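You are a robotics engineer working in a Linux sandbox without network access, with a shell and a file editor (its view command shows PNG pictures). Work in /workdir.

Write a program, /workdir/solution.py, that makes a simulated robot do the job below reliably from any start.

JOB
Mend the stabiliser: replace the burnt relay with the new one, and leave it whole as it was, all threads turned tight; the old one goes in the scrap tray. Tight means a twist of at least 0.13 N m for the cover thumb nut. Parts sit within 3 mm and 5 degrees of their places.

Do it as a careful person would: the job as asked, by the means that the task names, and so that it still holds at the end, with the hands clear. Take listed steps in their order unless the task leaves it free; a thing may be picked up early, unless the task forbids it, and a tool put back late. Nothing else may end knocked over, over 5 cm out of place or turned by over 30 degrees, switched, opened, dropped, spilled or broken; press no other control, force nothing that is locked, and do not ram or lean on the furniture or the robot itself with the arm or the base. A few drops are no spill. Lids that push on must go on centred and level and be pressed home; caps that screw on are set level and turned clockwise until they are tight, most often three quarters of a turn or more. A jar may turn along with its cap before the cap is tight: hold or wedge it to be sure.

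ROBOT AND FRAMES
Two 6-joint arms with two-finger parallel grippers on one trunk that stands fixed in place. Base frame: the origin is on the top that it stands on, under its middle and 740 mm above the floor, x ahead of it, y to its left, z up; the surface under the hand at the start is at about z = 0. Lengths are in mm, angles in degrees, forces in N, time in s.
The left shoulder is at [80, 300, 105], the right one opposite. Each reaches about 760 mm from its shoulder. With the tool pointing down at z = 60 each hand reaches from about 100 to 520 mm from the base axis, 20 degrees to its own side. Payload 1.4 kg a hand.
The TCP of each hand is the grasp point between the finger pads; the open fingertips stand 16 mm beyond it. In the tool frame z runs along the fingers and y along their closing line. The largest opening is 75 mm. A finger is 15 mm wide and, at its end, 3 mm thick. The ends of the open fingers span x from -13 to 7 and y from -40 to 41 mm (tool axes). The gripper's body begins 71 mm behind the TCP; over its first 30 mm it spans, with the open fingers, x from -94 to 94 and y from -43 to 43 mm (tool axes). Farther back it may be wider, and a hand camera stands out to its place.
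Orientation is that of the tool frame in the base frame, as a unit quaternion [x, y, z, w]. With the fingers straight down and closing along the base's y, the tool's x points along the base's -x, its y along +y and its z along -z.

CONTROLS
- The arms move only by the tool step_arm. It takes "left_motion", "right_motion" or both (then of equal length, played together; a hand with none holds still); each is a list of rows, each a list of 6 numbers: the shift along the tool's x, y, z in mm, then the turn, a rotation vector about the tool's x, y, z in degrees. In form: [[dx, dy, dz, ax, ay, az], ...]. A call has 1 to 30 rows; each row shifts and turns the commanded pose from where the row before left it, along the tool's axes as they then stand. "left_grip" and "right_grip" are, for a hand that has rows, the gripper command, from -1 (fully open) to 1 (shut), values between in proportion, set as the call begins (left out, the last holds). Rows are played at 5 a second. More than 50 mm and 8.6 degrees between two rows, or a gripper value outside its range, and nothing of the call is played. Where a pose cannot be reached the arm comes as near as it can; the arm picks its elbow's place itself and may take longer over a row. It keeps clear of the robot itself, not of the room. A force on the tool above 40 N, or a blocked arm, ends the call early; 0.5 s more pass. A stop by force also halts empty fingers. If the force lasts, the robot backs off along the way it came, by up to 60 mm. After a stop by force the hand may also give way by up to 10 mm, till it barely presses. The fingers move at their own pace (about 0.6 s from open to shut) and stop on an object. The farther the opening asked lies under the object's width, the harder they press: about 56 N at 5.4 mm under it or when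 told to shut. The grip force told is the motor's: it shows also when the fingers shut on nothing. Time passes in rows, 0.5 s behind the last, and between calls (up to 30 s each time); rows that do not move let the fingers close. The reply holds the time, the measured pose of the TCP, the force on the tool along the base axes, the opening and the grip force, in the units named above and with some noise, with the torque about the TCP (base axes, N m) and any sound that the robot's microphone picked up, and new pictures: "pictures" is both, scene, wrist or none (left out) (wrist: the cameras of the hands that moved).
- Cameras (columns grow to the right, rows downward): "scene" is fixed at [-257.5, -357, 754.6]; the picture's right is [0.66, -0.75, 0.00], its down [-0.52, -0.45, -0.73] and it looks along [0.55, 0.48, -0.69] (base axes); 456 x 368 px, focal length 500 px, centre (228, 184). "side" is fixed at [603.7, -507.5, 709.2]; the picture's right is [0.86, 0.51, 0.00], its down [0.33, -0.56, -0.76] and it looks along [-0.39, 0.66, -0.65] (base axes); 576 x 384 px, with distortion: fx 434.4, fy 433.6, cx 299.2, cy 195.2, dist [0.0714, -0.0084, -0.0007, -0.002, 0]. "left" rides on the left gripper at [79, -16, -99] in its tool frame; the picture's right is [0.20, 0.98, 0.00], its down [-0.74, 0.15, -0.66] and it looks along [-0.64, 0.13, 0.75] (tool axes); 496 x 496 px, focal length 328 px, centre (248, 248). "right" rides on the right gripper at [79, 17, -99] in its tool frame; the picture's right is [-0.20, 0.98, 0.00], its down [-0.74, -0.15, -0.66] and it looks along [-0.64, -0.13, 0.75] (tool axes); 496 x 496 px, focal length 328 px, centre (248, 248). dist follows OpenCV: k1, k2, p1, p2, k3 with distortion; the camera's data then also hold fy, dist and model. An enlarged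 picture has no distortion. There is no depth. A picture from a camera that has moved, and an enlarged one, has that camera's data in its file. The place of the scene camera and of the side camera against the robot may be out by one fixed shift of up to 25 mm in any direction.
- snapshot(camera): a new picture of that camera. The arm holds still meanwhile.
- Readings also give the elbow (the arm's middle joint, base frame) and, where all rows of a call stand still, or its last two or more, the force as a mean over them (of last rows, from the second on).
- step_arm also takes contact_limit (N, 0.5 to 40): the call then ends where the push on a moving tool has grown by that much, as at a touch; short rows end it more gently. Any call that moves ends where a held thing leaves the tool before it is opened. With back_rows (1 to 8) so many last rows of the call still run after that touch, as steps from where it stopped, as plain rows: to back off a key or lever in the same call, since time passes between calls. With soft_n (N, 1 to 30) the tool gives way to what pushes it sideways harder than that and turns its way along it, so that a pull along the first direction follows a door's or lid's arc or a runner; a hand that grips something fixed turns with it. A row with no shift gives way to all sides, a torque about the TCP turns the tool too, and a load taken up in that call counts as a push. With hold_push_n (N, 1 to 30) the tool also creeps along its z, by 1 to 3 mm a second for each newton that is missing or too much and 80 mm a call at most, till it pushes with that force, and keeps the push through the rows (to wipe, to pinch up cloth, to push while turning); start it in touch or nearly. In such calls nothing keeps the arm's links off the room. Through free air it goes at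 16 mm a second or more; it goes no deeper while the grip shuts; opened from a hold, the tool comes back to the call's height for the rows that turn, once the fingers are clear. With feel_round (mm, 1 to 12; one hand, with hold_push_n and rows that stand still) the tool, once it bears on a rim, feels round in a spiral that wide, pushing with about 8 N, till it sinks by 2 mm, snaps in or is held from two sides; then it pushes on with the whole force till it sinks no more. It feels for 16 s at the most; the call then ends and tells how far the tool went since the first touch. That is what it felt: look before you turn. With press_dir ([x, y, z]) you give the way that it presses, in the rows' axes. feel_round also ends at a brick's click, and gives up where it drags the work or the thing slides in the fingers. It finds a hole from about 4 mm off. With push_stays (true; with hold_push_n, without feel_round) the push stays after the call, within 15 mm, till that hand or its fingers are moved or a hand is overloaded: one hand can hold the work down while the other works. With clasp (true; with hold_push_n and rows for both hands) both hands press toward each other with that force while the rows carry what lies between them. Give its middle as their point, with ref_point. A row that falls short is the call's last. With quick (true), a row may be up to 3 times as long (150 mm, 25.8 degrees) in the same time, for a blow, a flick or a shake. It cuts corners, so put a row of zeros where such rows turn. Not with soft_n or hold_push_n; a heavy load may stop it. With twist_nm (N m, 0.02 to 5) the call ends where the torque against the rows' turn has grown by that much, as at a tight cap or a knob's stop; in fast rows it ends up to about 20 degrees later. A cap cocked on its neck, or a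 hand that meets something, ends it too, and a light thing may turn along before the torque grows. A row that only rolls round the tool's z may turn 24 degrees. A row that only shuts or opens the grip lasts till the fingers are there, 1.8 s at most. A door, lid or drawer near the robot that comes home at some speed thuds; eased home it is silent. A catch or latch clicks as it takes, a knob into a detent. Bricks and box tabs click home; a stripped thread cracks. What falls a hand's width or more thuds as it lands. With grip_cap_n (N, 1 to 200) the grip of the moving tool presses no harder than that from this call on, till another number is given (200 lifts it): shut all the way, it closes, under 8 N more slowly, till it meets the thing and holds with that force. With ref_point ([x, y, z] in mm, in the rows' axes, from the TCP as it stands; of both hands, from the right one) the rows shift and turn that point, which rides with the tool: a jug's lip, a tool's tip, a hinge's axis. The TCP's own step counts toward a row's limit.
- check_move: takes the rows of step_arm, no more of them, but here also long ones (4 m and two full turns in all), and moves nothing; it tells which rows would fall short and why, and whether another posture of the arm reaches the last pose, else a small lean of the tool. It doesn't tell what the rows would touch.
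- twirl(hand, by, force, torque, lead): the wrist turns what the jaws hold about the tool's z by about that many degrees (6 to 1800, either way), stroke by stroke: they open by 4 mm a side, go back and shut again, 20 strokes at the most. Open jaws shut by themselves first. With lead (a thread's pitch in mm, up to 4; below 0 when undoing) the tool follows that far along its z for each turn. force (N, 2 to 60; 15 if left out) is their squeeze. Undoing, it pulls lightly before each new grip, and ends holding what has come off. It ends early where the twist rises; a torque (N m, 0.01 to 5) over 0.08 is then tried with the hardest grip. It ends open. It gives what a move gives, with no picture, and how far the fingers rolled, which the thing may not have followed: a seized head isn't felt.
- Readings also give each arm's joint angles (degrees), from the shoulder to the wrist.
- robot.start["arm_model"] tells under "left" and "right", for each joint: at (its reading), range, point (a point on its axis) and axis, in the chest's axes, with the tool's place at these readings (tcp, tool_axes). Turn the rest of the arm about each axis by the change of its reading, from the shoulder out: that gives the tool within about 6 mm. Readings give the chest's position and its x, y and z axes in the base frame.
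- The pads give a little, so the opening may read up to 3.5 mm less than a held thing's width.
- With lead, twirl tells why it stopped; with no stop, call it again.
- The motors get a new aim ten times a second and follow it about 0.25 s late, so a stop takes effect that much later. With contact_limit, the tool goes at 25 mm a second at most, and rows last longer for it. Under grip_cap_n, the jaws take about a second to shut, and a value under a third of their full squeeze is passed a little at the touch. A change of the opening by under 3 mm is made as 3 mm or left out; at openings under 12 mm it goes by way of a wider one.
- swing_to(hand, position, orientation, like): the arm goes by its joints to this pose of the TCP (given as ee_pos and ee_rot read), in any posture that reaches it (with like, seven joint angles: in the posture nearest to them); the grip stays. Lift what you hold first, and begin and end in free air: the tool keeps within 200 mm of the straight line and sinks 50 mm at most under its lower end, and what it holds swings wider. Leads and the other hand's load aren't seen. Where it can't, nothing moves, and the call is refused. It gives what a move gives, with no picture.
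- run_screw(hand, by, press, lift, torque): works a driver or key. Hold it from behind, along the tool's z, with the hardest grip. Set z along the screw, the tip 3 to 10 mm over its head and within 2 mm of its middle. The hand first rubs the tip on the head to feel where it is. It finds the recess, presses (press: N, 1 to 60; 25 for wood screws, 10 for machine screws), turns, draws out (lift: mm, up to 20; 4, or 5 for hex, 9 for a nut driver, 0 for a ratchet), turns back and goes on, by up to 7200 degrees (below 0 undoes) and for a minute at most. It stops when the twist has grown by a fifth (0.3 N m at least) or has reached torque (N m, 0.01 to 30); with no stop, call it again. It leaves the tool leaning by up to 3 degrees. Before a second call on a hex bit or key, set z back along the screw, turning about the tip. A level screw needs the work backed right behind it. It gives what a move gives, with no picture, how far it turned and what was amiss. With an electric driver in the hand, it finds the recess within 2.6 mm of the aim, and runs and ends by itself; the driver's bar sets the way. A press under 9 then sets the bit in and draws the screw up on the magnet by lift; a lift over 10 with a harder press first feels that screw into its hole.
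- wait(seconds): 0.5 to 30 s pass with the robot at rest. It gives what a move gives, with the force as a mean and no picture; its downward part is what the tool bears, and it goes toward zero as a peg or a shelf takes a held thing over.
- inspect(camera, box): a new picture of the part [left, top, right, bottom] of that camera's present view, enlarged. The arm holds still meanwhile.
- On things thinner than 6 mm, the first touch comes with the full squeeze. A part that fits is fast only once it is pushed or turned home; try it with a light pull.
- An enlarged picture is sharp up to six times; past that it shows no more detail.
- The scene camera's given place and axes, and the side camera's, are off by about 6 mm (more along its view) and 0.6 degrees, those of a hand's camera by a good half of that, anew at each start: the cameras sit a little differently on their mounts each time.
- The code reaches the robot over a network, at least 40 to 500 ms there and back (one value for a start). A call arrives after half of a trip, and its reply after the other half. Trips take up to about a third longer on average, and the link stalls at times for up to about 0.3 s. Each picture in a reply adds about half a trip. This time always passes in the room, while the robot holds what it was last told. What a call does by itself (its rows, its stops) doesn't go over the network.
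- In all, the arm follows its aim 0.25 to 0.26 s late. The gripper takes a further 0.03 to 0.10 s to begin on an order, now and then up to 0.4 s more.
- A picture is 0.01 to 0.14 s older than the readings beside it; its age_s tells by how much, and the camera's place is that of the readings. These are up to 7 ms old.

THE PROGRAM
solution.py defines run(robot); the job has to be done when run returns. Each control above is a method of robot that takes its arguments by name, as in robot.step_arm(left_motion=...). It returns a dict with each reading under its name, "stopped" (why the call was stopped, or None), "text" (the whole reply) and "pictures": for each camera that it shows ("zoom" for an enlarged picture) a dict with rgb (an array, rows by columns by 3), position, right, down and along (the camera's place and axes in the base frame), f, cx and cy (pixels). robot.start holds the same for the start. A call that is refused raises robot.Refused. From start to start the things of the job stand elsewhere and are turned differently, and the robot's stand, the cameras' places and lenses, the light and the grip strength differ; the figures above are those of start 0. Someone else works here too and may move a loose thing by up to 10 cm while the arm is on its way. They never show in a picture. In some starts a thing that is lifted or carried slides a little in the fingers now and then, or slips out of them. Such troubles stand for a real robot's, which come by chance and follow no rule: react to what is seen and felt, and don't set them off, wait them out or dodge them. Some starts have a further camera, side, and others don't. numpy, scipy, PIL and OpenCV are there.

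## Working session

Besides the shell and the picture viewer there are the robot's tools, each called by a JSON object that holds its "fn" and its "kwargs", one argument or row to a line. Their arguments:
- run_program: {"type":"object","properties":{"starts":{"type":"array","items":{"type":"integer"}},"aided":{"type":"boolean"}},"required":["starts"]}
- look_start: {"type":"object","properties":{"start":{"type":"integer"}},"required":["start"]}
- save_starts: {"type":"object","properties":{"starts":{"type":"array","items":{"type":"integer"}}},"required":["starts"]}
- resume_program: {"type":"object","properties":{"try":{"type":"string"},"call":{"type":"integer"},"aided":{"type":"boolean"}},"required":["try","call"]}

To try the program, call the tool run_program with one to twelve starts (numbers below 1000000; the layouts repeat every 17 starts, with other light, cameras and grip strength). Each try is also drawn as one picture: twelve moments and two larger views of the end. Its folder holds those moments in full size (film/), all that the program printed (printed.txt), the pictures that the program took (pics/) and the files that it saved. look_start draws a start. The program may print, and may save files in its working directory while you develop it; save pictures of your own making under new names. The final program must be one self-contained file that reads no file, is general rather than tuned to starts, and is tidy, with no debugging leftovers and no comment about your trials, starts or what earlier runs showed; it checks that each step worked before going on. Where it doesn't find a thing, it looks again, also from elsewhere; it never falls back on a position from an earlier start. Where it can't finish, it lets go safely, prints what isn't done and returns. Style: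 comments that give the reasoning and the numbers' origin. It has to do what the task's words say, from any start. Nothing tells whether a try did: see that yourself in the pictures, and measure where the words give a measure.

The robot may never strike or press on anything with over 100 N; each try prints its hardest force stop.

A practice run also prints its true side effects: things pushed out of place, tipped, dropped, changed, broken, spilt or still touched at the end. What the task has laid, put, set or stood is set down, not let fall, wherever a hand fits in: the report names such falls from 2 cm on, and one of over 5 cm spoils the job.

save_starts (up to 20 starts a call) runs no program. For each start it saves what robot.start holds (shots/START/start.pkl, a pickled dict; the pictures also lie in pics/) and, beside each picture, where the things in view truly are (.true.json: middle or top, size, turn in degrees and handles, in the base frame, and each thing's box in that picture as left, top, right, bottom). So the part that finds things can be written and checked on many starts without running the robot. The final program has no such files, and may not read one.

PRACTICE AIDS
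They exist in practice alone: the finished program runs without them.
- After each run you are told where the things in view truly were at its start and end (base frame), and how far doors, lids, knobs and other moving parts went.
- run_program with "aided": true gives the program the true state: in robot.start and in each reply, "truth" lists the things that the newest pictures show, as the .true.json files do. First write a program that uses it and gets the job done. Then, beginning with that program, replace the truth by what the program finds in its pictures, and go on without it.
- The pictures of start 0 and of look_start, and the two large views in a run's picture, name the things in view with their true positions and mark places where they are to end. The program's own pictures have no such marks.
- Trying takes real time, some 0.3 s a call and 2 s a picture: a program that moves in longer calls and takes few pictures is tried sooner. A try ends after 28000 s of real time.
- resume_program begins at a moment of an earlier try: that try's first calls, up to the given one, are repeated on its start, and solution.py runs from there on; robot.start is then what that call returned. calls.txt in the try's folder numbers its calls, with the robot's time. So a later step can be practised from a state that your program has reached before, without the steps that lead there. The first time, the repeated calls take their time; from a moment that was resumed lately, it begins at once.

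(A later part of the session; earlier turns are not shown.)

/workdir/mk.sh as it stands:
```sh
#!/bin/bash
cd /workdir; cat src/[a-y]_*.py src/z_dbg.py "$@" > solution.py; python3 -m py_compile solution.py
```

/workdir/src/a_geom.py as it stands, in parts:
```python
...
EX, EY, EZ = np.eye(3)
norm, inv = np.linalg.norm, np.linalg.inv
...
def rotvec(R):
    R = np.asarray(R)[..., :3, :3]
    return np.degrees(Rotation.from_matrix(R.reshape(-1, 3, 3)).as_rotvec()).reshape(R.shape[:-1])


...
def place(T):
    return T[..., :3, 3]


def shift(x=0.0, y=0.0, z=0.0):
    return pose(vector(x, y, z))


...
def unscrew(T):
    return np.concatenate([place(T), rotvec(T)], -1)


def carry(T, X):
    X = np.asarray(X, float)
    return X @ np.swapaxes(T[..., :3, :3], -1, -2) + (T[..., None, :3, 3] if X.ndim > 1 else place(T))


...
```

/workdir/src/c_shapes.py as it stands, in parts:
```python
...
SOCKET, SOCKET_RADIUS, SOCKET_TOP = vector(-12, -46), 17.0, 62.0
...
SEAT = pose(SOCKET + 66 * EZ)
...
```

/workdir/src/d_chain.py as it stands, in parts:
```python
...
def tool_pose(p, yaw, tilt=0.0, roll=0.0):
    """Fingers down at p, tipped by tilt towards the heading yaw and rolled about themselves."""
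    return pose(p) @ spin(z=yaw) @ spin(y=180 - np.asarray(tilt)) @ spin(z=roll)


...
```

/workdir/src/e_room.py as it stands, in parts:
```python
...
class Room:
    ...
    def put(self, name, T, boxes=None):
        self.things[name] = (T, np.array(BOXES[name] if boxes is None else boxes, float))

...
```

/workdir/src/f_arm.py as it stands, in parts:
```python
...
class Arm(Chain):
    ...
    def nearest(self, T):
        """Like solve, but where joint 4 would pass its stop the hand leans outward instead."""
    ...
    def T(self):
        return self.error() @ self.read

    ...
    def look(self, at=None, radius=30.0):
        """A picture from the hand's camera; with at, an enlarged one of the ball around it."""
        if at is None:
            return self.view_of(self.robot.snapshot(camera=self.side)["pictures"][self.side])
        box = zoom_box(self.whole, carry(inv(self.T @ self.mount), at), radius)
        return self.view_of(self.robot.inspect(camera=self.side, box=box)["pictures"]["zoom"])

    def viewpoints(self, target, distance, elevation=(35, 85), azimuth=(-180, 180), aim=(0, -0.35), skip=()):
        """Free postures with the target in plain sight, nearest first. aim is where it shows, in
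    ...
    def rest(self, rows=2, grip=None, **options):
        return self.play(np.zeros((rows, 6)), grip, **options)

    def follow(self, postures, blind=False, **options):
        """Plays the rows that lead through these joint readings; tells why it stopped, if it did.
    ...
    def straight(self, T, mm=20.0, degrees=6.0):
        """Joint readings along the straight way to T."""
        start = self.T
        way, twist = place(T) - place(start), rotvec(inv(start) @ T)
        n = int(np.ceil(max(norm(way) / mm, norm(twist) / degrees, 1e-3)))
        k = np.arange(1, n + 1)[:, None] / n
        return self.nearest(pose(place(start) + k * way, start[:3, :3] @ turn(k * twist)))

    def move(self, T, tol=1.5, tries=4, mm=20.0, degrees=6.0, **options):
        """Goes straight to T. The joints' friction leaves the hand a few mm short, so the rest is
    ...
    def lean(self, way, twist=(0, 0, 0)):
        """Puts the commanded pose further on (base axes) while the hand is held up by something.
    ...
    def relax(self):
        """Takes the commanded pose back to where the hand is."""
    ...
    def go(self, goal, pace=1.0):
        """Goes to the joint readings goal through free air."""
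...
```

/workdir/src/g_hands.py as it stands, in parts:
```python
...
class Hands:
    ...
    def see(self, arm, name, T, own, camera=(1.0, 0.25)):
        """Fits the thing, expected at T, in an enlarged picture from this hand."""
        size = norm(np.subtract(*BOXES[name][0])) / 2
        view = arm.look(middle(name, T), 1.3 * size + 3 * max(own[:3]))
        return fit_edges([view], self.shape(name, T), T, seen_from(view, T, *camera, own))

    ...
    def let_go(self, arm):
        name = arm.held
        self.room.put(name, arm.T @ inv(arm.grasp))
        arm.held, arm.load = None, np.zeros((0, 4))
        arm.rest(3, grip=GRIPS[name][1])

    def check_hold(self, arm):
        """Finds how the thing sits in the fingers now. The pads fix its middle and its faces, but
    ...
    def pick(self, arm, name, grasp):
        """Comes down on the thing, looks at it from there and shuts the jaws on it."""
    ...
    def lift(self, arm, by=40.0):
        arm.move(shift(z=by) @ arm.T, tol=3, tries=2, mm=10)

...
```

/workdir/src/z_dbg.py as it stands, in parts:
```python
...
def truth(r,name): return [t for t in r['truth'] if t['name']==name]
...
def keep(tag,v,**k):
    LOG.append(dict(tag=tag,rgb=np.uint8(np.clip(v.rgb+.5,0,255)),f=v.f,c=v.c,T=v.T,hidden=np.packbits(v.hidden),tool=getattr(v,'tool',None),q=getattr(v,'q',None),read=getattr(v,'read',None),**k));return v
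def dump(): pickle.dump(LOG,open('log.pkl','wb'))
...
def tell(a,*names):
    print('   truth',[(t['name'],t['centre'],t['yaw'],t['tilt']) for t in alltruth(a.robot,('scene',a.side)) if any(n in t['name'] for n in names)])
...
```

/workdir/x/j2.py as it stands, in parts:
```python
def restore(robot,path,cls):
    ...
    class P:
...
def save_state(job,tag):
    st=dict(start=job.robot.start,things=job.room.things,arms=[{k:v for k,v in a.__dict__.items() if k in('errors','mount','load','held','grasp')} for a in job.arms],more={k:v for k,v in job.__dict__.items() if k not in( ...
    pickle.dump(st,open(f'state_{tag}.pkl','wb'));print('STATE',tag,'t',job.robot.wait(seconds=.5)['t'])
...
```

```bash
cd /workdir && cat runs/022_start9/printed.txt; sed -n '350,400p' runs/022_start9/calls.txt | tr '\n' ';'; cat shots/9/pics/*scene.true.json | head -c 3000
```

```text
2
  [0] see:chassis 0.83 314 [-2.7  0.3 -0.5  0.   0.1  0.3]
0
  [2] see:chassis 0.83 177 [ 0.3 -0.1  0.3  0.  -0.   0.1]
[-0.  -0.5 20.5 -0.4 -0.2 -0.2]
   truth [('new relay', [241.0, -36.0, 101.0], -90.0, 1)]
[-0.4 -0.2 19.2 -0.4 -0.2 -0.2] [ 1.3 -3.2  1.6] [ 0.5  0.2 -0.7] None
[-0.1  0.1 16.1 -0.3 -0.2 -0.1] [ 1.6 -3.1  0.4] [ 0.2  0.2 -0.1] None
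[-0.3  0.4 13.5 -0.3 -0.  -0.1] [ 1.5 -3.7  0.2] [ 0.2  0.2 -0.1] None
[ 0.3 -0.2 11.7 -0.4 -0.2 -0. ] [ 1.3 -3.8  1.1] [0.4 0.4 0. ] None
[ 0.1 -0.2 10.6 -0.4 -0.2 -0. ] [ 2.2 -4.9  2.5] [0.6 0.8 0.2] None
[-0.2 -0.4 10.1 -0.8 -0.3 -0.2] [ 2.3 -4.6  4.6] [ 0.3  0.9 -0.1] None
[ 0.2 -0.1  9.9 -1.  -0.5 -0. ] [ 1.2 -3.   5.3] [0.4 0.9 0.8] None
[ 0.1  0.3  8.  -1.5 -0.7 -0. ] [ 1.  -4.8  6.9] [0.3 0.8 0.1] None
[ 0.6  0.   5.1 -1.9 -1.1 -0.2] [ 1.5 -2.5  9.6] [0.9 0.9 0.5] None
[ 0.2  0.1  4.7 -2.3 -1.2 -0.3] [-0.6  0.1 11.3] [0.7 1.1 0.1] None
[ 0.1  0.3  4.5 -2.8 -1.6 -0.4] [-1.   0.8 14.4] [0.7 1.7 0.1] None
[-0.3  0.2  4.2 -3.1 -1.6 -0.5] [-2.   0.3 16.2] [1.2 1.9 0.5] None
[-0.2  0.3  3.2 -3.4 -1.8 -0.5] [-1.8  0.7 20.1] [2.6 2.3 0.6] None
[ 0.2  0.2  2.9 -4.  -2.2 -0.8] [-3.   1.8 21.9] [3.7 2.5 1. ] None
[ 0.3 -0.   2.7 -4.2 -2.5 -0.9] [-2.   2.  25.2] [5.3 4.5 1.4] None
[ 0.4  0.6 -1.6 -4.  -2.6 -1. ] [-3.5  2.3 27.5] [4.9 4.5 1.4] None
   truth [('stabiliser cover', [250.0, -514.0, 53.0], 132.0, 0), ('new relay', [240.0, -34.0, 85.0], -92.0, 5), ('voltage stabiliser', [253.0, 10.0, 67.0], -90.0, 0)]
   truth [('new relay', [240.0, -35.0, 85.0], -91.0, 2)]
STATE in t 719.7
350 674.9 s snapshot;351 676.1 s wait;352 676.9 s step_arm;353 677.7 s step_arm;354 678.6 s step_arm;355 679.4 s step_arm;356 682.8 s step_arm;357 683.6 s step_arm;358 683.7 s inspect;359 683.9 s inspect;360 684.2 s inspect;361 684.4 s inspect;362 685.2 s step_arm;363 686.0 s step_arm;364 686.9 s step_arm;365 687.7 s step_arm;366 688.5 s step_arm;367 689.5 s step_arm;368 689.6 s snapshot;369 689.8 s snapshot;370 689.9 s inspect;371 691.4 s step_arm;372 692.8 s step_arm;373 694.2 s step_arm;374 695.6 s step_arm;375 695.8 s inspect;376 697.2 s step_arm;377 698.6 s step_arm;378 700.0 s step_arm;379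 701.5 s step_arm;380 701.6 s inspect;381 703.0 s step_arm;382 704.5 s step_arm;383 705.9 s step_arm;384 707.3 s step_arm;385 708.7 s step_arm;386 710.1 s step_arm;387 711.5 s step_arm;388 713.0 s step_arm;389 713.1 s snapshot;390 713.2 s snapshot;391 713.4 s inspect;392 715.3 s step_arm;393 716.7 s step_arm;394 718.1 s step_arm;395 718.2 s snapshot;396 718.4 s snapshot;397 718.5 s inspect;398 719.7 s wait;{"time_s": 0.0, "things": [{"name": "stabiliser cover", "centre": [253.0, 10.0, 99.0], "size": [186.0, 122.0, 106.0], "yaw": -90.0, "tilt": 0, "foot_top_z": [46.0, 152.0], "handles": [[253.0, 10.0, 146.0]], "box": [186, 159, 294, 272]}, {"name": "new relay", "centre": [303.0, 280.0, 18.0], "size": [35.0, 35.0, 67.0], "yaw": 1.0, "tilt": 90, "foot_top_z": [0.0, 35.0], "box": [175, 128, 203, 154]}, {"name": "cover thumb nut", "centre": [289.0, -62.0, 129.0], "size": [22.0, 22.0, 13.0], "yaw": -90.0, "tilt": 0, "foot_top_z": [122.0, 135.0], "box": [271, 211, 283, 223]}, {"name": "cover thumb nut", "centre": [217.0, 82.0, 129.0], "size": [22.0, 22.0, 13.0], "yaw": -90.0, "tilt": 0, "foot_top_z": [122.0, 135.0], "box": [196, 178, 208, 190]}, {"name": "scrap", "top": [238.0, -220.0, 4.0], "size": [114.0, 94.0], "yaw": -90.0}, {"name": "scrap tray", "centre": [238.0, -220.0, 13.0], "size": [120.0, 100.0, 25.0], "yaw": -90.0, "tilt": 0, "foot_top_z": [0.0, 25.0], "box": [264, 283, 319, 349]}, {"name": "relay holder", "centre": [223.0, 210.0, 10.0], "size": [60.0, 60.0, 20.0], "yaw": -90.0, "tilt": 0, "foot_top_z": [0.0, 20.0], "box": [157, 161, 193, 195]}, {"name": "voltage stabiliser", "centre": [253.0, 10.0, 67.0], "size": [192.0, 128.0, 133.0], "yaw": -90.0, "tilt": 0, "foot_top_z": [0.0, 133.0], "box": [187, 183, 290, 282]}, {"name": "leaflet", "centre": [601.0, -28.0, 133.0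], "size": [420.0, 193.0, 265.0], "yaw": -97.0, "tilt": 0, "foot_top_z": [0.0, 265.0], "box": [281, 22, 456, 228]}]}
```

```bash
cd /workdir && cat > x/e14.py <<'EOF'
def run(robot):
  try:
    j=restore(robot,'/workdir/runs/021_start9/state_over.pkl',RelayWork);S=j.room['chassis'];a,b=j.arms;P=S@SEAT
    a.move(shift(z=26)@P@a.grasp,tol=.8)
    sock=carry(S,SOCKET+72*EZ)
    Q=b.viewpoints(sock,(120,220),(10,35),(-120,-60),skip=('chassis',));b.go(Q[0]);b.rest(1)
    a.move(shift(z=18)@P@a.grasp,tol=.6,tries=6)
    t0=a.torque.copy()
    for k in range(24):
        miss=unscrew(inv(P)@a.T@inv(a.grasp))
        st=a.lean(-EZ*(4 if k<4 else np.clip(1.5*(37-a.force[2]),0,7)),np.clip(6*a.torque,-2,2)*(k>3)*[1,1,.5]);print(unscrew(inv(P)@a.T@inv(a.grasp)),a.force,a.torque*10,a.reply.get('heard'),st)
        if k>6 and k%2==0:tell(a,'new relay')
        if a.force[2]>35 or st or a.reply.get('heard'):break
    tell(a,'new relay','stabiliser');keep('obs',b.look(sock+12*EZ,48),S=S,R=a.T@inv(a.grasp))
    a.relax();print(unscrew(inv(P)@a.T@inv(a.grasp)),a.force);j.check_hold(a);print(unscrew(inv(P)@a.T@inv(a.grasp)))
    for k in range(3):
        a.lean(EZ*6,np.clip(6*a.torque,-2,2));print(unscrew(inv(P)@a.T@inv(a.grasp)),a.force,a.torque*10,a.reply.get('heard'))
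    a.relax()
    j.let_go(a);j.lift(a);tell(a,'new relay');keep('obs',b.look(sock+12*EZ,48),S=S,R=P)
    save_state(j,'in')
  finally: dump()
EOF
./mk.sh x/j2.py x/e14.py
```

```text
(no output)
```

{"fn": "resume_program", "kwargs": {
  "try": "021_start9",
  "call": 351,
  "aided": true
}}

```text
start 9: the program ran to its end; ended at 739 s after 68 calls; force stops 0; side effects: none; picture: runs/023_start9/film.png
truly, at the start (base frame, mm): stabiliser cover middle [253.0, 10.0, 99.0], turned -90.0 degrees; new relay middle [303.0, 280.0, 18.0], turned 1.0 degrees; cover thumb nut middle [289.0, -62.0, 129.0], turned -90.0 degrees; cover thumb nut middle [217.0, 82.0, 129.0], turned -90.0 degrees; scrap top [238.0, -220.0, 4.0], turned -90.0 degrees; scrap tray middle [238.0, -220.0, 13.0], turned -90.0 degrees; relay holder middle [223.0, 210.0, 10.0], turned -90.0 degrees; voltage stabiliser middle [253.0, 10.0, 67.0], turned -90.0 degrees; leaflet middle [601.0, -28.0, 133.0], turned -97.0 degrees
truly, at the end (base frame, mm): stabiliser cover middle [250.0, -514.0, 53.0], turned 132.0 degrees; new relay middle [237.0, -26.0, 90.0], turned -90.0 degrees; cover thumb nut middle [328.0, -300.0, 7.0], turned -52.0 degrees; cover thumb nut middle [201.0, 400.0, 7.0], turned -21.0 degrees; burnt relay middle [227.0, -236.0, 27.0], turned 46.0 degrees; scrap tray middle [237.0, -222.0, 13.0], turned -89.0 degrees; voltage stabiliser middle [253.0, 10.0, 67.0], turned -90.0 degrees; relay holder middle [224.0, 211.0, 10.0], turned -90.0 degrees; leaflet middle [601.0, -28.0, 133.0], turned -97.0 degrees
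 -3.   6.3] [1.  0.5 0.4] None None
[ 1.6 -2.3 13.1 -1.4 -0.7 -0. ] [ 0.5 -1.9  8.5] [ 0.4  0.9 -0.2] None None
[ 1.5 -2.2 12.9 -1.4 -0.6  0.1] [-0.7 -1.1 11.3] [0.6 0.8 0.6] None None
[ 1.3 -2.3 12.7 -1.7 -0.5 -0.1] [-0.9 -0.6 15. ] [ 0.8 -0.1  0.5] None None
[ 1.1 -2.4 12.5 -1.9 -0.7 -0.2] [-1.7  1.8 15.6] [ 0.4  1.8 -0.2] None None
   truth [('new relay', [241.0, -38.0, 94.0], -91.0, 3)]
[ 1.3 -2.7 12.  -2.  -0.6 -0.2] [-3.8  4.  17.1] [0.8 0.8 0.6] None None
[ 1.  -2.8 11.8 -2.2 -0.2 -0.2] [-3.2  2.6 22.2] [1.  1.5 0.8] None None
   truth [('new relay', [241.0, -37.0, 94.0], -91.0, 3)]
[ 1.3 -2.7 10.  -1.5  0.2 -0.4] [-4.9  6.  22.1] [-0.1 -0.3  0.4] None None
[ 1.  -2.5  8.6 -1.5  0.3 -0.5] [-4.5  3.4 26.7] [0.6 0.6 0.7] None None
   truth [('new relay', [242.0, -38.0, 94.0], -91.0, 3)]
[ 0.2 -1.1  5.7 -1.4  0.4 -0.5] [-5.1  4.1 28.3] [0.8 1.1 0.6] None None
[ 0.3 -1.6  5.9 -1.5  0.6 -0.5] [-6.   6.5 29.6] [0.7 0.1 0.6] None None
   truth [('new relay', [242.0, -37.0, 94.0], -91.0, 3)]
[ 0.3 -1.4  5.3 -1.6  0.9 -0.4] [-6.5  6.2 33.1] [1.  0.6 0.5] None None
[ 0.3 -1.4  5.2 -1.6  0.9 -0.4] [-5.9  7.  34.2] [0.8 0.4 0.9] None None
   truth [('new relay', [242.0, -37.0, 94.0], -91.0, 3)]
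[ 0.3 -1.4  5.2 -1.6  0.9 -0.4] [-6.   7.4 33.7] [0.5 0.2 0.5] None None
[ 0.3 -1.4  5.2 -1.6  0.9 -0.3] [-6.3  7.7 34.4] [0.5 0.4 0.9] None None
   truth [('new relay', [242.0, -37.0, 94.0], -91.0, 3)]
[ 0.4 -1.4  5.2 -1.6  0.9 -0.4] [-7.2  7.  33.6] [0.7 0.4 0.8] None None
[ 0.3 -1.4  5.2 -1.7  1.  -0.4] [-6.3  7.3 34.7] [0.4 0.6 1.1] None None
   truth [('new relay', [242.0, -37.0, 94.0], -91.0, 3)]
[ 0.3 -1.4  5.2 -1.7  1.  -0.4] [-7.   6.3 33.9] [0.1 0.4 0.6] None None
[ 0.3 -1.4  5.2 -1.7  1.  -0.4] [-6.   6.6 33.9] [ 0.4 -0.1  0.8] None None
   truth [('new relay', [242.0, -37.0, 94.0], -91.0, 3)]
[ 0.4 -1.5  5.2 -1.7  1.  -0.4] [-6.   6.9 33.8] [-0.1 -0.2  0.9] None None
   truth [('stabiliser cover', [250.0, -514.0, 53.0], 132.0, 0), ('new relay', [242.0, -37.0, 94.0], -91.0, 3), ('voltage stabiliser', [253.0, 10.0, 67.0], -90.0, 0)]
[ 1.   1.3 40.1 -4.4 -0.6 -1.8] [ 1.5 -2.8 -1.7]
  [1] check_hold:new relay 0.76 64 [-0.3  0.   0.2 -0.1  0.6 -0.2]
[ 0.6  1.4 40.3 -4.6  0.1 -2. ]
[ 0.   0.3 45.6 -4.9 -0.3 -2.2] [ 0.3 -0.2 -2.3] [-0.7  0.  -0.2] None
[-0.   0.3 54.2 -5.  -0.4 -2.1] [-0.4  0.7 -3.1] [ 0.   0.3 -0.3] None
[ 0.2  0.5 58.9 -5.2 -0.5 -2.3] [ 0.3  0.6 -3. ] [-0.4 -0.2  0.1] None
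   truth [('new relay', [237.0, -26.0, 90.0], -90.0, 19)]
STATE in t 738.8
```

```bash
cd /workdir && head -12 runs/023_start9/printed.txt; cat runs/021_start9/printed.txt | head -40
```

```text
[ 1.  -1.1 18.4 -0.3 -0.3  0.1] [ 1.8 -2.6 -0.4] [ 0.4 -0.1  0.1] None None
[ 1.6 -2.3 16.3 -0.6 -0.3  0. ] [ 0.2 -3.7  1. ] [0.4 0.1 0.1] None None
[ 1.8 -2.4 13.8 -0.6 -0.4  0.2] [ 1.2 -4.3  1.7] [0.9 0.5 0. ] None None
[ 1.8 -2.4 13.6 -0.8 -0.5  0.1] [ 1.7 -5.2  5.1] [0.7 0.5 0.3] None None
[ 1.7 -2.4 13.4 -1.3 -0.6 -0.1] [ 0.2 -3.   6.3] [1.  0.5 0.4] None None
[ 1.6 -2.3 13.1 -1.4 -0.7 -0. ] [ 0.5 -1.9  8.5] [ 0.4  0.9 -0.2] None None
[ 1.5 -2.2 12.9 -1.4 -0.6  0.1] [-0.7 -1.1 11.3] [0.6 0.8 0.6] None None
[ 1.3 -2.3 12.7 -1.7 -0.5 -0.1] [-0.9 -0.6 15. ] [ 0.8 -0.1  0.5] None None
[ 1.1 -2.4 12.5 -1.9 -0.7 -0.2] [-1.7  1.8 15.6] [ 0.4  1.8 -0.2] None None
   truth [('new relay', [241.0, -38.0, 94.0], -91.0, 3)]
[ 1.3 -2.7 12.  -2.  -0.6 -0.2] [-3.8  4.  17.1] [0.8 0.8 0.6] None None
[ 1.  -2.8 11.8 -2.2 -0.2 -0.2] [-3.2  2.6 22.2] [1.  1.5 0.8] None None
  [0] see:burnt relay 0.9 95 [-0.4 -0.5 -0.3 -0.  -0.1 -0.1]
  [1] see:burnt relay 0.92 80 [ 1.3 -1.3 -0.3 -0.1  0.  -0.6]
pull [-1.  -4.6 -5.4] [ 1.3 -0.3  0.3] [-2.   5.2 14.9]
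pull [-2.1 -4.7 -9.9] [ 1.5 -0.7  0.1] [-2.   5.2 14.9]
pull [ -0.5  -1.8 -14.9] [ 1.8 -1.4  0.4] [-2.   5.2 14.9]
pull [  2.3   5.1 -11.5] [ 1.  -1.  -0.1] [-1.5  5.  17.2]
pull [  2.7   2.4 -18.5] [ 2.2 -1.6  0. ] [-1.5  5.  17.2]
pull [  5.5   7.1 -17.9] [ 1.6 -1.5  0. ] [-1.9  8.5 20.6]
pull [  4.    6.2 -17.8] [ 2.2 -1.3 -0.2] [-1.9  8.5 20.6]
pull [-0.7 -3.3 -3.5] [ 0.9  0.1 -0.4] [-1.9  8.5 20.6]
  [2] check_hold:burnt relay 0.77 48 [ 0.4 -0.   0.  -0.  -0.6  0.1]
   truth [('stabiliser cover', [250.0, -514.0, 53.0], 132.0, 0), ('new relay', [303.0, 280.0, 18.0], 1.0, 90), ('burnt relay', [227.0, -236.0, 27.0], 46.0, 62), ('relay holder', [223.0, 210.0, 10.0], -90.0, 0), ('voltage stabiliser', [253.0, 10.0, 67.0], -90.0, 0)]
STATE scrap t 590.4
[('l', 90, 0, [290, 490, 17]), ('l', 60, 60, [223, 210, 24]), ('l', 20, 20, [241, -35, 65])]
  [3] see:new relay 0.87 165 [-0.5  0.1 -0.5 -0.5 -0.6  0.3]
  [4] see:new relay 0.77 118 [ 0.3 -0.4 -0.   0.4  0.2 -0. ]
  [5] check_hold:new relay 0.8 98 [-0.   0.6  0.6  0.2 -0.3 -0.2]
   truth [('new relay', [279.0, 499.0, 18.0], 141.0, 90)]
[('l', 60, 60, [223, 210, 24]), ('l', 20, 20, [241, -35, 65])]
  [6] see:new relay 0.71 89 [ 0.4 -0.6  0.1  0.1 -0.3 -0. ]
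  [7] see:new relay 0.77 95 [ 0.1 -0.5 -0.6  0.1  0.1  0.1]
  [8] check_hold:new relay 0.81 73 [-0.4 -0.3 -0.2  0.8  0.   0.5]
   truth [('new relay', [225.0, 208.0, 40.0], -166.0, 0)]
[('l', 20, 20, [241, -35, 65])]
  [9] see:new relay 0.56 69 [ 3.   2.4 -1.3  0.2  0.1 -0.4]
  [10] see:new relay 0.63 71 [ 1.9 -0.3  1.4 -0.  -0.2 -0. ]
  [11] check_hold:new relay 0.72 60 [-2.1  1.4  1.5  0.3  0.2  0.2]
 l 674.5 [236.9 -34.5 141.6] F [-0.7  3.  -0.5] Tq [0.03, 0.08, 0.0] op 34.3 56.7  
   truth [('new relay', [238.0, -35.0, 125.0], -90.0, 1)]
[-2.8  0.3 43.9 -0.6 -0.5  0.2]
STATE over t 676.1
```

```bash
cd /workdir && cat > x/e14.py <<'EOF'
def run(robot):
  try:
    j=restore(robot,'/workdir/runs/021_start9/state_over.pkl',RelayWork);S=j.room['chassis'];a,b=j.arms;P=S@SEAT
    def rep(tag):
        print(tag,a.reply['t'],unscrew(inv(P)@a.T@inv(a.grasp)),a.force,a.torque*10,a.reply.get('heard'),a.reply['stopped'],{k:v for k,v in a.reply.items() if not(k in('text','t','truth','pictures','stopped','heard') or k.startswith(('left_','right_','chest','left joints','right joints')))});tell(a,'new relay')
    a.move(shift(z=26)@P@a.grasp,tol=.8)
    sock=carry(S,SOCKET+72*EZ)
    a.move(shift(2.5,-2,16)@P@a.grasp,tol=.6,tries=6);rep('over')
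    d=lambda:(-EZ@a.T[:3,:3]).tolist()
    a.rest(2,hold_push_n=10,feel_round=5,press_dir=d());rep('feel');print(a.reply['text'][:900])
    for f in(15,22,30,30):
        a.rest(15,hold_push_n=f,soft_n=3,press_dir=d());rep('push')
    a.rest(2);rep('rest')
    a.rest(2);rep('rest')
    j.let_go(a);j.lift(a);tell(a,'new relay')
    save_state(j,'in')
  finally: dump()
EOF
./mk.sh x/j2.py x/e14.py
```

```text
(no output)
```

{"fn": "resume_program", "kwargs": {
  "try": "021_start9",
  "call": 351,
  "aided": true
}}

```text
start 9: the program ran to its end; ended at 727 s after 39 calls; force stops 0; side effects: wj stabiliser is still touched; picture: runs/024_start9/film.png
truly, at the start (base frame, mm): stabiliser cover middle [253.0, 10.0, 99.0], turned -90.0 degrees; new relay middle [303.0, 280.0, 18.0], turned 1.0 degrees; cover thumb nut middle [289.0, -62.0, 129.0], turned -90.0 degrees; cover thumb nut middle [217.0, 82.0, 129.0], turned -90.0 degrees; scrap top [238.0, -220.0, 4.0], turned -90.0 degrees; scrap tray middle [238.0, -220.0, 13.0], turned -90.0 degrees; relay holder middle [223.0, 210.0, 10.0], turned -90.0 degrees; voltage stabiliser middle [253.0, 10.0, 67.0], turned -90.0 degrees; leaflet middle [601.0, -28.0, 133.0], turned -97.0 degrees
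truly, at the end (base frame, mm): stabiliser cover middle [250.0, -514.0, 53.0], turned 132.0 degrees; new relay middle [70.0, -36.0, 18.0], turned -92.0 degrees; cover thumb nut middle [328.0, -300.0, 7.0], turned -52.0 degrees; cover thumb nut middle [201.0, 400.0, 7.0], turned -21.0 degrees; burnt relay middle [227.0, -236.0, 27.0], turned 46.0 degrees; voltage stabiliser middle [253.0, 10.0, 67.0], turned -90.0 degrees; scrap tray middle [237.0, -222.0, 13.0], turned -89.0 degrees; relay holder middle [224.0, 211.0, 10.0], turned -90.0 degrees; leaflet middle [601.0, -28.0, 133.0], turned -97.0 degrees
over 684.2 [ 1.9 -1.7 14.4  0.3  0.2 -0.1] [-0.4  2.8 -2.9] [-0.4  0.6  0. ] None None {}
   truth [('new relay', [243.0, -37.0, 95.0], -90.0, 0)]
feel 702.2 [ 8.9 -5.3 13.2 -4.7 -3.3  0. ] [-1.8 -0.1  7. ] [-0.8 -0.7  0.6] None None {'the left tool went since the first touch': [2.8, -0.4, -0.1]}
   truth [('new relay', [248.0, -41.0, 95.0], -91.0, 6)]
t: 702.2
left_ee_pos: [251.1, -33.6, 112.3]
left_ee_rot: [0.028, 0.979, -0.028, 0.199]
left_force: [-1.8, -0.1, 7.0]
left_mean force: [-1.42, 1.0, 9.53]
left_wrist_torque: [-0.08, -0.07, 0.06]
left_opening: 34.3
left_grasp_force: 56.8
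left_joint angles: [62.8, 16.5, 0.0, 88.3, 61.0, 108.4, 57.2]
left_elbow: [103.1, 216.0, 358.0]
right_ee_pos: [241.6, -364.2, 231.9]
right_ee_rot: [0.13, 0.969, -0.037, 0.206]
right_force: [0.0, 0.1, 0.1]
right_mean force: [0.04, 0.07, -0.05]
right_wrist_torque: [-0.01, 0.01, 0.02]
right_opening: 50.4
right_grasp_force: 0.0
right_joint angles: [-19.1, -23.8, 0.0, 98.5, 81.2, 89.4, -3.7]
right_elbow: [-21.9, -272.0, 347.0]
left joints allow a turn about the tool's z of: [180.0, -60.0]
the left tool went since the first touch: [2.8, -0.4, -0.1]
chest position: [0.0, 0.1, 105.0]
chest axes: [[1.0, 0.0, 0.0001], [0.0, 1.0, 0.0], [-0.0001, 0.0, 1.0]]
push 706.1 [ 8.7 -5.3 12.9 -5.8 -3.6 -0.1] [-1.1 -1.8 16.2] [0.9 0.5 0.6] None None {}
   truth [('new relay', [247.0, -40.0, 95.0], -91.0, 8)]
push 710.0 [ 7.9 -4.8 11.9 -7.7 -4.8 -0.6] [-3.1  2.2 21.6] [0.2 0.8 0.5] None None {}
   truth [('new relay', [247.0, -39.0, 95.0], -91.0, 10)]
push 713.9 [  5.5  -0.8   5.3 -12.3  -7.4  -0.6] [-4.4  4.9 28.9] [-1.3  0.6  0.1] None None {}
   truth [('new relay', [245.0, -36.0, 94.0], -92.0, 16)]
push 717.8 [  3.3   3.8   3.3 -19.1 -10.9   0.6] [-3.   4.3 27.7] [-3.1 -0.9 -0.7] None None {}
   truth [('new relay', [243.0, -32.0, 93.0], -92.0, 25)]
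rest 719.2 [  3.3   3.8   3.3 -19.1 -10.9   0.6] [-3.5  4.4 28.2] [-3.  -0.6  0. ] None None {}
   truth [('new relay', [243.0, -32.0, 93.0], -92.0, 25)]
rest 720.5 [  3.3   3.7   3.3 -19.1 -11.    0.6] [-3.1  4.7 27.8] [-3.1 -1.  -0.6] None None {}
   truth [('new relay', [243.0, -32.0, 93.0], -92.0, 25)]
   truth [('new relay', [70.0, -36.0, 18.0], -92.0, 90)]
STATE in t 726.5
```

```bash
cd /workdir && cat > x/e14.py <<'EOF'
def run(robot):
  try:
    j=restore(robot,'/workdir/runs/021_start9/state_over.pkl',RelayWork);S=j.room['chassis'];a,b=j.arms;P=S@SEAT
    def rep(tag,t=True):
        x={k:v for k,v in a.reply.items() if not(k in('text','t','truth','pictures','stopped') or k.startswith(('left_','right_','chest','left joints','right joints')))}
        print(tag,unscrew(inv(P)@a.T@inv(a.grasp)),a.force,a.torque*10,a.reply['stopped'] or '',x or '',[(t['centre'],t['tilt']) for t in truth(robot.snapshot(camera='left'),'new relay')] if t else '')
    for off in((0,2),(1.5,0),(0,1),(0,0)):
        a.move(shift(*off,32)@P@a.grasp,tol=1.5)
        for z in(28,25,22,19.5,17,15,11,9):
            a.follow(a.straight(shift(*off,z)@P@a.grasp));rep(z,z<12) if z<20 else 0
        if (a.T@inv(a.grasp))[2,3]-P[2,3]<12.2:break
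    ref=a.T
    for k in range(20):
        way=place(ref)-place(a.T);way=way*[.5,.5,0]-EZ*np.clip(1.5*(37-a.force[2]),0,7)
        st=a.lean(way,np.clip(.8*rotvec(P@a.grasp@inv(a.T)),-2,2));rep('push')
        if a.force[2]>35 or st or a.reply.get('heard'):break
    while a.force[2]>3:
        a.lean(EZ*np.clip(1.3*a.force[2],5,20),np.clip(.8*rotvec(P@a.grasp@inv(a.T)),-2,2));rep('ease')
    for k in range(2):
        a.lean(EZ*6,np.clip(6*a.torque,-2,2));rep('try')
    a.lean(-EZ*10);a.aim=None
    j.let_go(a);j.lift(a);tell(a,'new relay')
    save_state(j,'in')
  finally: dump()
EOF
./mk.sh x/j2.py x/e14.py
```

```text
(no output)
```

{"fn": "resume_program", "kwargs": {
  "try": "021_start9",
  "call": 351,
  "aided": true
}}

```text
start 9: the program ran to its end; ended at 723 s after 61 calls; force stops 1, the hardest at 40 N; side effects: none; picture: runs/025_start9/film.png
truly, at the start (base frame, mm): stabiliser cover middle [253.0, 10.0, 99.0], turned -90.0 degrees; new relay middle [303.0, 280.0, 18.0], turned 1.0 degrees; cover thumb nut middle [289.0, -62.0, 129.0], turned -90.0 degrees; cover thumb nut middle [217.0, 82.0, 129.0], turned -90.0 degrees; scrap top [238.0, -220.0, 4.0], turned -90.0 degrees; scrap tray middle [238.0, -220.0, 13.0], turned -90.0 degrees; relay holder middle [223.0, 210.0, 10.0], turned -90.0 degrees; voltage stabiliser middle [253.0, 10.0, 67.0], turned -90.0 degrees; leaflet middle [601.0, -28.0, 133.0], turned -97.0 degrees
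truly, at the end (base frame, mm): stabiliser cover middle [250.0, -514.0, 53.0], turned 132.0 degrees; new relay middle [241.0, -36.0, 81.0], turned -91.0 degrees; cover thumb nut middle [328.0, -300.0, 7.0], turned -52.0 degrees; cover thumb nut middle [201.0, 400.0, 7.0], turned -21.0 degrees; burnt relay middle [227.0, -236.0, 27.0], turned 46.0 degrees; voltage stabiliser middle [253.0, 10.0, 67.0], turned -90.0 degrees; scrap tray middle [237.0, -222.0, 13.0], turned -89.0 degrees; relay holder middle [224.0, 211.0, 10.0], turned -90.0 degrees; leaflet middle [601.0, -28.0, 133.0], turned -97.0 degrees
.6 -0.3  1.7] [-0.2  0.4  0.4]   [([240.0, -33.0, 95.0], 1)]
9 [ 0.1  2.9 13.7 -0.2 -0.3  0. ] [-1.4  3.9  1. ] [-0.2  0.2  0. ]   [([240.0, -33.0, 95.0], 1)]
19.5 [ 1.7 -0.3 19.2 -0.2 -0.  -0.2] [ 2.6 -6.2  1.2] [ 0.8 -0.2 -0.5]   
17 [ 1.7  0.1 17.4 -0.2 -0.2 -0.1] [ 0.5 -1.8  0.7] [ 0.   0.  -0.5]   
15 [ 2.   0.4 17.3 -0.1 -0.1  0. ] [ 0.7 -2.   0.5] [ 0.2  0.1 -0.5]   
11 [ 1.6  0.  11.  -0.3  0.1  0.3] [ 1.4 -3.4  2. ] [0.8 0.4 0.2]   [([241.0, -36.0, 92.0], 1)]
9 [ 0.8 -0.4 10.7 -0.3  0.1  0.2] [-0.2  1.3  0.3] [ 0.1  0.4 -0.1]   [([241.0, -36.0, 92.0], 1)]
push [ 0.4 -1.   9.8 -0.6 -0.2  0. ] [ 0.1 -1.8  4.4] [0.7 1.3 0. ]   [([241.0, -36.0, 91.0], 1)]
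push [ 0.5 -0.4  9.  -0.4 -0.3 -0. ] [-0.2  1.   5.7] [ 0.1  0.7 -0.2]   [([241.0, -36.0, 90.0], 1)]
push [ 0.4 -0.5  7.2 -0.7 -0.3 -0.1] [ 0.3 -0.2  9.6] [0.5 1.3 0.3]   [([241.0, -36.0, 89.0], 1)]
push [ 0.5 -0.4  5.1 -0.5 -0.3 -0.2] [-0.4  0.2 10.8] [0.5 1.2 0.3]   [([241.0, -36.0, 87.0], 1)]
push [ 1.2 -0.2  4.4 -0.5 -0.3 -0.2] [-1.8  1.3 12.2] [ 0.7  1.  -0.1]   [([241.0, -36.0, 86.0], 1)]
push [ 0.8 -0.4  4.  -0.5 -0.3 -0.3] [-2.1  1.2 16.2] [1.  1.6 0.1]   [([241.0, -36.0, 86.0], 1)]
push [ 0.9 -0.4  3.  -0.5 -0.3 -0.4] [-1.8  2.5 17.5] [0.8 1.7 0.1]   [([241.0, -36.0, 85.0], 1)]
push [ 0.9 -0.4  1.8 -0.5 -0.3 -0.4] [-2.1  0.8 21.3] [1.4 1.8 0.3]   [([241.0, -36.0, 84.0], 1)]
push [ 0.8 -0.4  1.5 -0.5 -0.4 -0.3] [-3.7  5.1 22.2] [0.7 2.  0. ]   [([241.0, -35.0, 84.0], 1)]
push [ 0.6 -0.2 -1.3 -0.1 -0.3 -0.3] [-4.2  4.5 25.1] [1.2 1.9 0.2]   [([241.0, -35.0, 84.0], 1)]
push [ 0.4 -0.1 -2.4  0.1 -0.2 -0.3] [-3.2  5.7 26.7] [ 0.9  2.  -0.1]   [([241.0, -35.0, 84.0], 1)]
push [ 0.5 -0.4 -0.4 -0.6 -0.4 -0.5] [-0.1  1.3  1.7] [ 0.8 -0.3 -0.5] stopped in row 3 (left hand): the force on the tool passed its limit at 40 N (the readings are from after the stop); the commanded pose is now the measured one {'heard': 'snap', 'stops so far': '1, the hardest at 40 N', 'stopped in row 3 (left hand)': 'the force on the tool passed its limit at 40 N (the readings are from after the stop); the commanded pose is now the measured one'} [([241.0, -36.0, 81.0], 1)]
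try [-0.1 -0.7 -0.  -0.3 -0.4 -0.6] [-0.7  5.  -1.6] [-0.5  0.1 -0.3]  {'stops so far': '1, the hardest at 40 N'} [([241.0, -36.0, 81.0], 1)]
try [ 0.1 -0.7 -0.   0.1 -0.2 -0.5] [ 0.3  2.7 -4.7] [-0.7 -0.1 -0.1]  {'stops so far': '1, the hardest at 40 N'} [([241.0, -36.0, 81.0], 0)]
   truth [('new relay', [241.0, -36.0, 81.0], -91.0, 0)]
STATE in t 723.2
```

```bash
cd /workdir && cat runs/025*/printed.txt
```

```text
19.5 [-0.6  1.8 18.8  0.3  0.3 -0.1] [ 1.  -2.7  0.5] [ 0.4  0.7 -0.4]   
17 [-0.4  1.8 17.4  0.3  0.3 -0.1] [ 1.3 -2.6  0. ] [ 0.4  0.4 -0.3]   
15 [-0.5  2.4 14.  -0.3 -0.3 -0. ] [ 0.  -0.6  1.1] [ 0.1  0.4 -0.4]   
11 [-0.2  2.8 13.9 -0.2 -0.3 -0. ] [ 0.6 -0.3  1.7] [-0.2  0.4  0.4]   [([240.0, -33.0, 95.0], 1)]
9 [ 0.1  2.9 13.7 -0.2 -0.3  0. ] [-1.4  3.9  1. ] [-0.2  0.2  0. ]   [([240.0, -33.0, 95.0], 1)]
19.5 [ 1.7 -0.3 19.2 -0.2 -0.  -0.2] [ 2.6 -6.2  1.2] [ 0.8 -0.2 -0.5]   
17 [ 1.7  0.1 17.4 -0.2 -0.2 -0.1] [ 0.5 -1.8  0.7] [ 0.   0.  -0.5]   
15 [ 2.   0.4 17.3 -0.1 -0.1  0. ] [ 0.7 -2.   0.5] [ 0.2  0.1 -0.5]   
11 [ 1.6  0.  11.  -0.3  0.1  0.3] [ 1.4 -3.4  2. ] [0.8 0.4 0.2]   [([241.0, -36.0, 92.0], 1)]
9 [ 0.8 -0.4 10.7 -0.3  0.1  0.2] [-0.2  1.3  0.3] [ 0.1  0.4 -0.1]   [([241.0, -36.0, 92.0], 1)]
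push [ 0.4 -1.   9.8 -0.6 -0.2  0. ] [ 0.1 -1.8  4.4] [0.7 1.3 0. ]   [([241.0, -36.0, 91.0], 1)]
push [ 0.5 -0.4  9.  -0.4 -0.3 -0. ] [-0.2  1.   5.7] [ 0.1  0.7 -0.2]   [([241.0, -36.0, 90.0], 1)]
push [ 0.4 -0.5  7.2 -0.7 -0.3 -0.1] [ 0.3 -0.2  9.6] [0.5 1.3 0.3]   [([241.0, -36.0, 89.0], 1)]
push [ 0.5 -0.4  5.1 -0.5 -0.3 -0.2] [-0.4  0.2 10.8] [0.5 1.2 0.3]   [([241.0, -36.0, 87.0], 1)]
push [ 1.2 -0.2  4.4 -0.5 -0.3 -0.2] [-1.8  1.3 12.2] [ 0.7  1.  -0.1]   [([241.0, -36.0, 86.0], 1)]
push [ 0.8 -0.4  4.  -0.5 -0.3 -0.3] [-2.1  1.2 16.2] [1.  1.6 0.1]   [([241.0, -36.0, 86.0], 1)]
push [ 0.9 -0.4  3.  -0.5 -0.3 -0.4] [-1.8  2.5 17.5] [0.8 1.7 0.1]   [([241.0, -36.0, 85.0], 1)]
push [ 0.9 -0.4  1.8 -0.5 -0.3 -0.4] [-2.1  0.8 21.3] [1.4 1.8 0.3]   [([241.0, -36.0, 84.0], 1)]
push [ 0.8 -0.4  1.5 -0.5 -0.4 -0.3] [-3.7  5.1 22.2] [0.7 2.  0. ]   [([241.0, -35.0, 84.0], 1)]
push [ 0.6 -0.2 -1.3 -0.1 -0.3 -0.3] [-4.2  4.5 25.1] [1.2 1.9 0.2]   [([241.0, -35.0, 84.0], 1)]
push [ 0.4 -0.1 -2.4  0.1 -0.2 -0.3] [-3.2  5.7 26.7] [ 0.9  2.  -0.1]   [([241.0, -35.0, 84.0], 1)]
push [ 0.5 -0.4 -0.4 -0.6 -0.4 -0.5] [-0.1  1.3  1.7] [ 0.8 -0.3 -0.5] stopped in row 3 (left hand): the force on the tool passed its limit at 40 N (the readings are from after the stop); the commanded pose is now the measured one {'heard': 'snap', 'stops so far': '1, the hardest at 40 N', 'stopped in row 3 (left hand)': 'the force on the tool passed its limit at 40 N (the readings are from after the stop); the commanded pose is now the measured one'} [([241.0, -36.0, 81.0], 1)]
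try [-0.1 -0.7 -0.  -0.3 -0.4 -0.6] [-0.7  5.  -1.6] [-0.5  0.1 -0.3]  {'stops so far': '1, the hardest at 40 N'} [([241.0, -36.0, 81.0], 1)]
try [ 0.1 -0.7 -0.   0.1 -0.2 -0.5] [ 0.3  2.7 -4.7] [-0.7 -0.1 -0.1]  {'stops so far': '1, the hardest at 40 N'} [([241.0, -36.0, 81.0], 0)]
   truth [('new relay', [241.0, -36.0, 81.0], -91.0, 0)]
STATE in t 723.2
```

```bash
cd /workdir && tail -1 runs/025_start9/calls.txt && cat > x/e15.py <<'EOF'
def rep(a,P,tag,name):
    x={k:v for k,v in a.reply.items() if not(k in('text','t','truth','pictures','stopped','stops so far') or k.startswith(('left_','right_','chest','left joints','right joints')))}
    print(tag,unscrew(inv(P)@a.T@inv(a.grasp)),a.force,a.torque*10,a.reply['stopped'] or '',x or '',[(t['centre'],t['yaw'],t['tilt']) for t in truth(a.robot.snapshot(camera=a.side),name)] if name else '')
def run(robot):
  try:
    j=restore(robot,'/workdir/runs/025_start9/state_in.pkl',RelayWork);S=j.room['chassis'];b,a=j.arms
    j.room.put('new relay',S@SEAT)
    G=tool_pose([0,0,146],90,30)
    j.pick(a,'cover',G);j.lift(a);j.check_hold(a)
    a.go(a.nearest(shift(z=115)@S@a.grasp),.7);j.check_hold(a);rep(a,S,'over','stabiliser cover')
    a.move(shift(z=60)@S@a.grasp);j.check_hold(a);rep(a,S,'60','stabiliser cover')
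    for z in(50,44,39,35,31,27,22,17,12,7,2,-3):
        a.follow(a.straight(shift(z=z)@S@a.grasp));rep(a,S,z,'stabiliser cover' if z<32 else None)
    for k in range(2):a.lean(-EZ*6);rep(a,S,'press','stabiliser cover')
    a.relax();j.let_go(a);j.lift(a);j.see(a,'cover',S,[1,1,1,.5,.5,.5]);tell(a,'cover');j.room.put('cover',S)
    save_state(j,'closed')
  finally: dump()
EOF
./mk.sh x/j2.py x/e15.py
```

```text
412 723.2 s wait
```

{"fn": "resume_program", "kwargs": {
  "try": "025_start9",
  "call": 412,
  "aided": true
}}

```text
start 9: the program ran to its end; ended at 773 s after 57 calls; force stops 1, the hardest at 40 N; side effects: none; picture: runs/026_start9/film.png
truly, at the start (base frame, mm): stabiliser cover middle [253.0, 10.0, 99.0], turned -90.0 degrees; new relay middle [303.0, 280.0, 18.0], turned 1.0 degrees; cover thumb nut middle [289.0, -62.0, 129.0], turned -90.0 degrees; cover thumb nut middle [217.0, 82.0, 129.0], turned -90.0 degrees; scrap top [238.0, -220.0, 4.0], turned -90.0 degrees; scrap tray middle [238.0, -220.0, 13.0], turned -90.0 degrees; relay holder middle [223.0, 210.0, 10.0], turned -90.0 degrees; voltage stabiliser middle [253.0, 10.0, 67.0], turned -90.0 degrees; leaflet middle [601.0, -28.0, 133.0], turned -97.0 degrees
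truly, at the end (base frame, mm): stabiliser cover middle [256.0, -3.0, 108.0], turned -89.0 degrees; new relay middle [221.0, -25.0, 81.0], turned -100.0 degrees; cover thumb nut middle [328.0, -300.0, 7.0], turned -52.0 degrees; cover thumb nut middle [201.0, 400.0, 7.0], turned -21.0 degrees; burnt relay middle [227.0, -236.0, 27.0], turned 46.0 degrees; voltage stabiliser middle [241.0, 18.0, 67.0], turned -99.0 degrees; relay holder middle [224.0, 211.0, 10.0], turned -90.0 degrees; scrap tray middle [237.0, -222.0, 13.0], turned -89.0 degrees; leaflet middle [601.0, -28.0, 133.0], turned -97.0 degrees
  [0] see:cover 0.9 96 [ 1.3 -0.5 -0.3 -0.  -0.1 -0.2]
  [1] see:cover 0.75 67 [-1.9  0.6  0.2  0.2 -0.   0.3]
  [2] check_hold:cover 0.82 63 [ 2.2 -0.3 -0.3 -0.2 -0.7  0. ]
  [3] check_hold:cover 0.92 73 [-0.3  1.2  0.  -0.   0.2 -0. ]
over [ -1.7 -25.6  93.7  -6.4  -1.    0.3] [-0.5 -3.3 -4.1] [0.2 0.3 1. ]   [([251.0, -8.0, 192.0], -90.0, 7)]
  [4] check_hold:cover 0.89 69 [ -1.  -19.6   2.3  -8.1   0.4   0.8]
60 [ -2.4 -30.2  60.5  -9.3   0.6   0.4] [ -3.1 -11.9  -9.3] [-4.6 -0.1  3.5]   [([252.0, -10.0, 158.0], -89.0, 10)]
50 [ 1.5  8.2 60.8  1.8 -0.3 -0. ] [ 3.5 -9.2  4.6] [-4.7  1.8  6.4]   
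44 [ 1.2  9.7 59.9  2.5 -0.6 -0.2] [  3.6 -14.   10.1] [-4.5  3.9  6.9]   
39 [ 2.7 12.6 55.7  2.7 -0.7  0.4] [  1.2 -17.7  11.9] [-2.4  5.7  8.1]   
35 [ 3.1 14.9 37.3  1.6  0.4  0.5] [  2.3 -16.9   7.7] [3.  4.4 7.2]   
31 [-1.5 -5.2 12.1 -2.   0.8  0.4] [  0.5 -11.6   3.3] [-0.1  2.5  4.8]   [([254.0, -4.0, 113.0], -90.0, 8)]
27 [-1.4 -5.4 13.1 -2.   0.7  0.1] [ 2.7 -9.2  0.9] [-1.4  1.1  4.9]   [([254.0, -4.0, 113.0], -90.0, 8)]
22 [-0.8 -4.4 12.9 -1.3  0.3 -0.3] [ 3.8 -6.4 -0.5] [-3.1  0.8  3.9]   [([253.0, -4.0, 112.0], -91.0, 8)]
17 [-0.2 -3.3 12.5 -0.7 -0.2 -0.5] [ 3.7 -5.9 -1.7] [-3.5  0.6  3.4]   [([253.0, -4.0, 111.0], -91.0, 7)]
12 [-0.3 -3.1 12.3 -0.6 -0.1 -0.5] [-0.1 -9.  -5. ] [-3.5 -0.4  2.6]   [([253.0, -4.0, 111.0], -91.0, 7)]
7 [-0.3 -2.1 11.5 -0.2  0.1 -0.5] [ 2.9 -6.9  3.3] [-3.2  1.3  3.4]   [([253.0, -4.0, 111.0], -91.0, 7)]
2 [ 1.1 -0.9 10.1  0.2 -0.3 -0.5] [  3.3 -10.3   5.1] [-1.   2.2  4.7]   [([254.0, -4.0, 110.0], -90.0, 6)]
-3 [ 3.4  0.8  8.1  0.6 -0.9  0.1] [  1.2 -14.9   8.6] [-2.   0.3  5. ]   [([256.0, -3.0, 108.0], -89.0, 5)]
press [ 4.2  1.8  7.6  0.9 -1.2 -0. ] [  0.5 -15.3  11.6] [-4.6  0.1  5.1]   [([256.0, -3.0, 108.0], -89.0, 5)]
press [ 5.6  2.9  7.2  1.3 -1.6  0.3] [ -0.3 -17.7  13.2] [-4.6  0.2  5.2]   [([256.0, -3.0, 108.0], -89.0, 5)]
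  [5] see:cover 0.58 23 [-0.1 -3.  -3.6 -0.6 -0.4  0.2]
   truth [('stabiliser cover', [256.0, -3.0, 108.0], -89.0, 6), ('cover thumb nut', [328.0, -300.0, 7.0], -52.0, 0), ('cover thumb nut', [201.0, 400.0, 7.0], -21.0, 0)]
STATE closed t 773.3
```

```bash
cd /workdir && head -12 runs/026*/printed.txt; tail -1 runs/026*/calls.txt
```

```text
  [0] see:cover 0.9 96 [ 1.3 -0.5 -0.3 -0.  -0.1 -0.2]
  [1] see:cover 0.75 67 [-1.9  0.6  0.2  0.2 -0.   0.3]
  [2] check_hold:cover 0.82 63 [ 2.2 -0.3 -0.3 -0.2 -0.7  0. ]
  [3] check_hold:cover 0.92 73 [-0.3  1.2  0.  -0.   0.2 -0. ]
over [ -1.7 -25.6  93.7  -6.4  -1.    0.3] [-0.5 -3.3 -4.1] [0.2 0.3 1. ]   [([251.0, -8.0, 192.0], -90.0, 7)]
  [4] check_hold:cover 0.89 69 [ -1.  -19.6   2.3  -8.1   0.4   0.8]
60 [ -2.4 -30.2  60.5  -9.3   0.6   0.4] [ -3.1 -11.9  -9.3] [-4.6 -0.1  3.5]   [([252.0, -10.0, 158.0], -89.0, 10)]
50 [ 1.5  8.2 60.8  1.8 -0.3 -0. ] [ 3.5 -9.2  4.6] [-4.7  1.8  6.4]   
44 [ 1.2  9.7 59.9  2.5 -0.6 -0.2] [  3.6 -14.   10.1] [-4.5  3.9  6.9]   
39 [ 2.7 12.6 55.7  2.7 -0.7  0.4] [  1.2 -17.7  11.9] [-2.4  5.7  8.1]   
35 [ 3.1 14.9 37.3  1.6  0.4  0.5] [  2.3 -16.9   7.7] [3.  4.4 7.2]   
31 [-1.5 -5.2 12.1 -2.   0.8  0.4] [  0.5 -11.6   3.3] [-0.1  2.5  4.8]   [([254.0, -4.0, 113.0], -90.0, 8)]
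469 773.3 s wait
```

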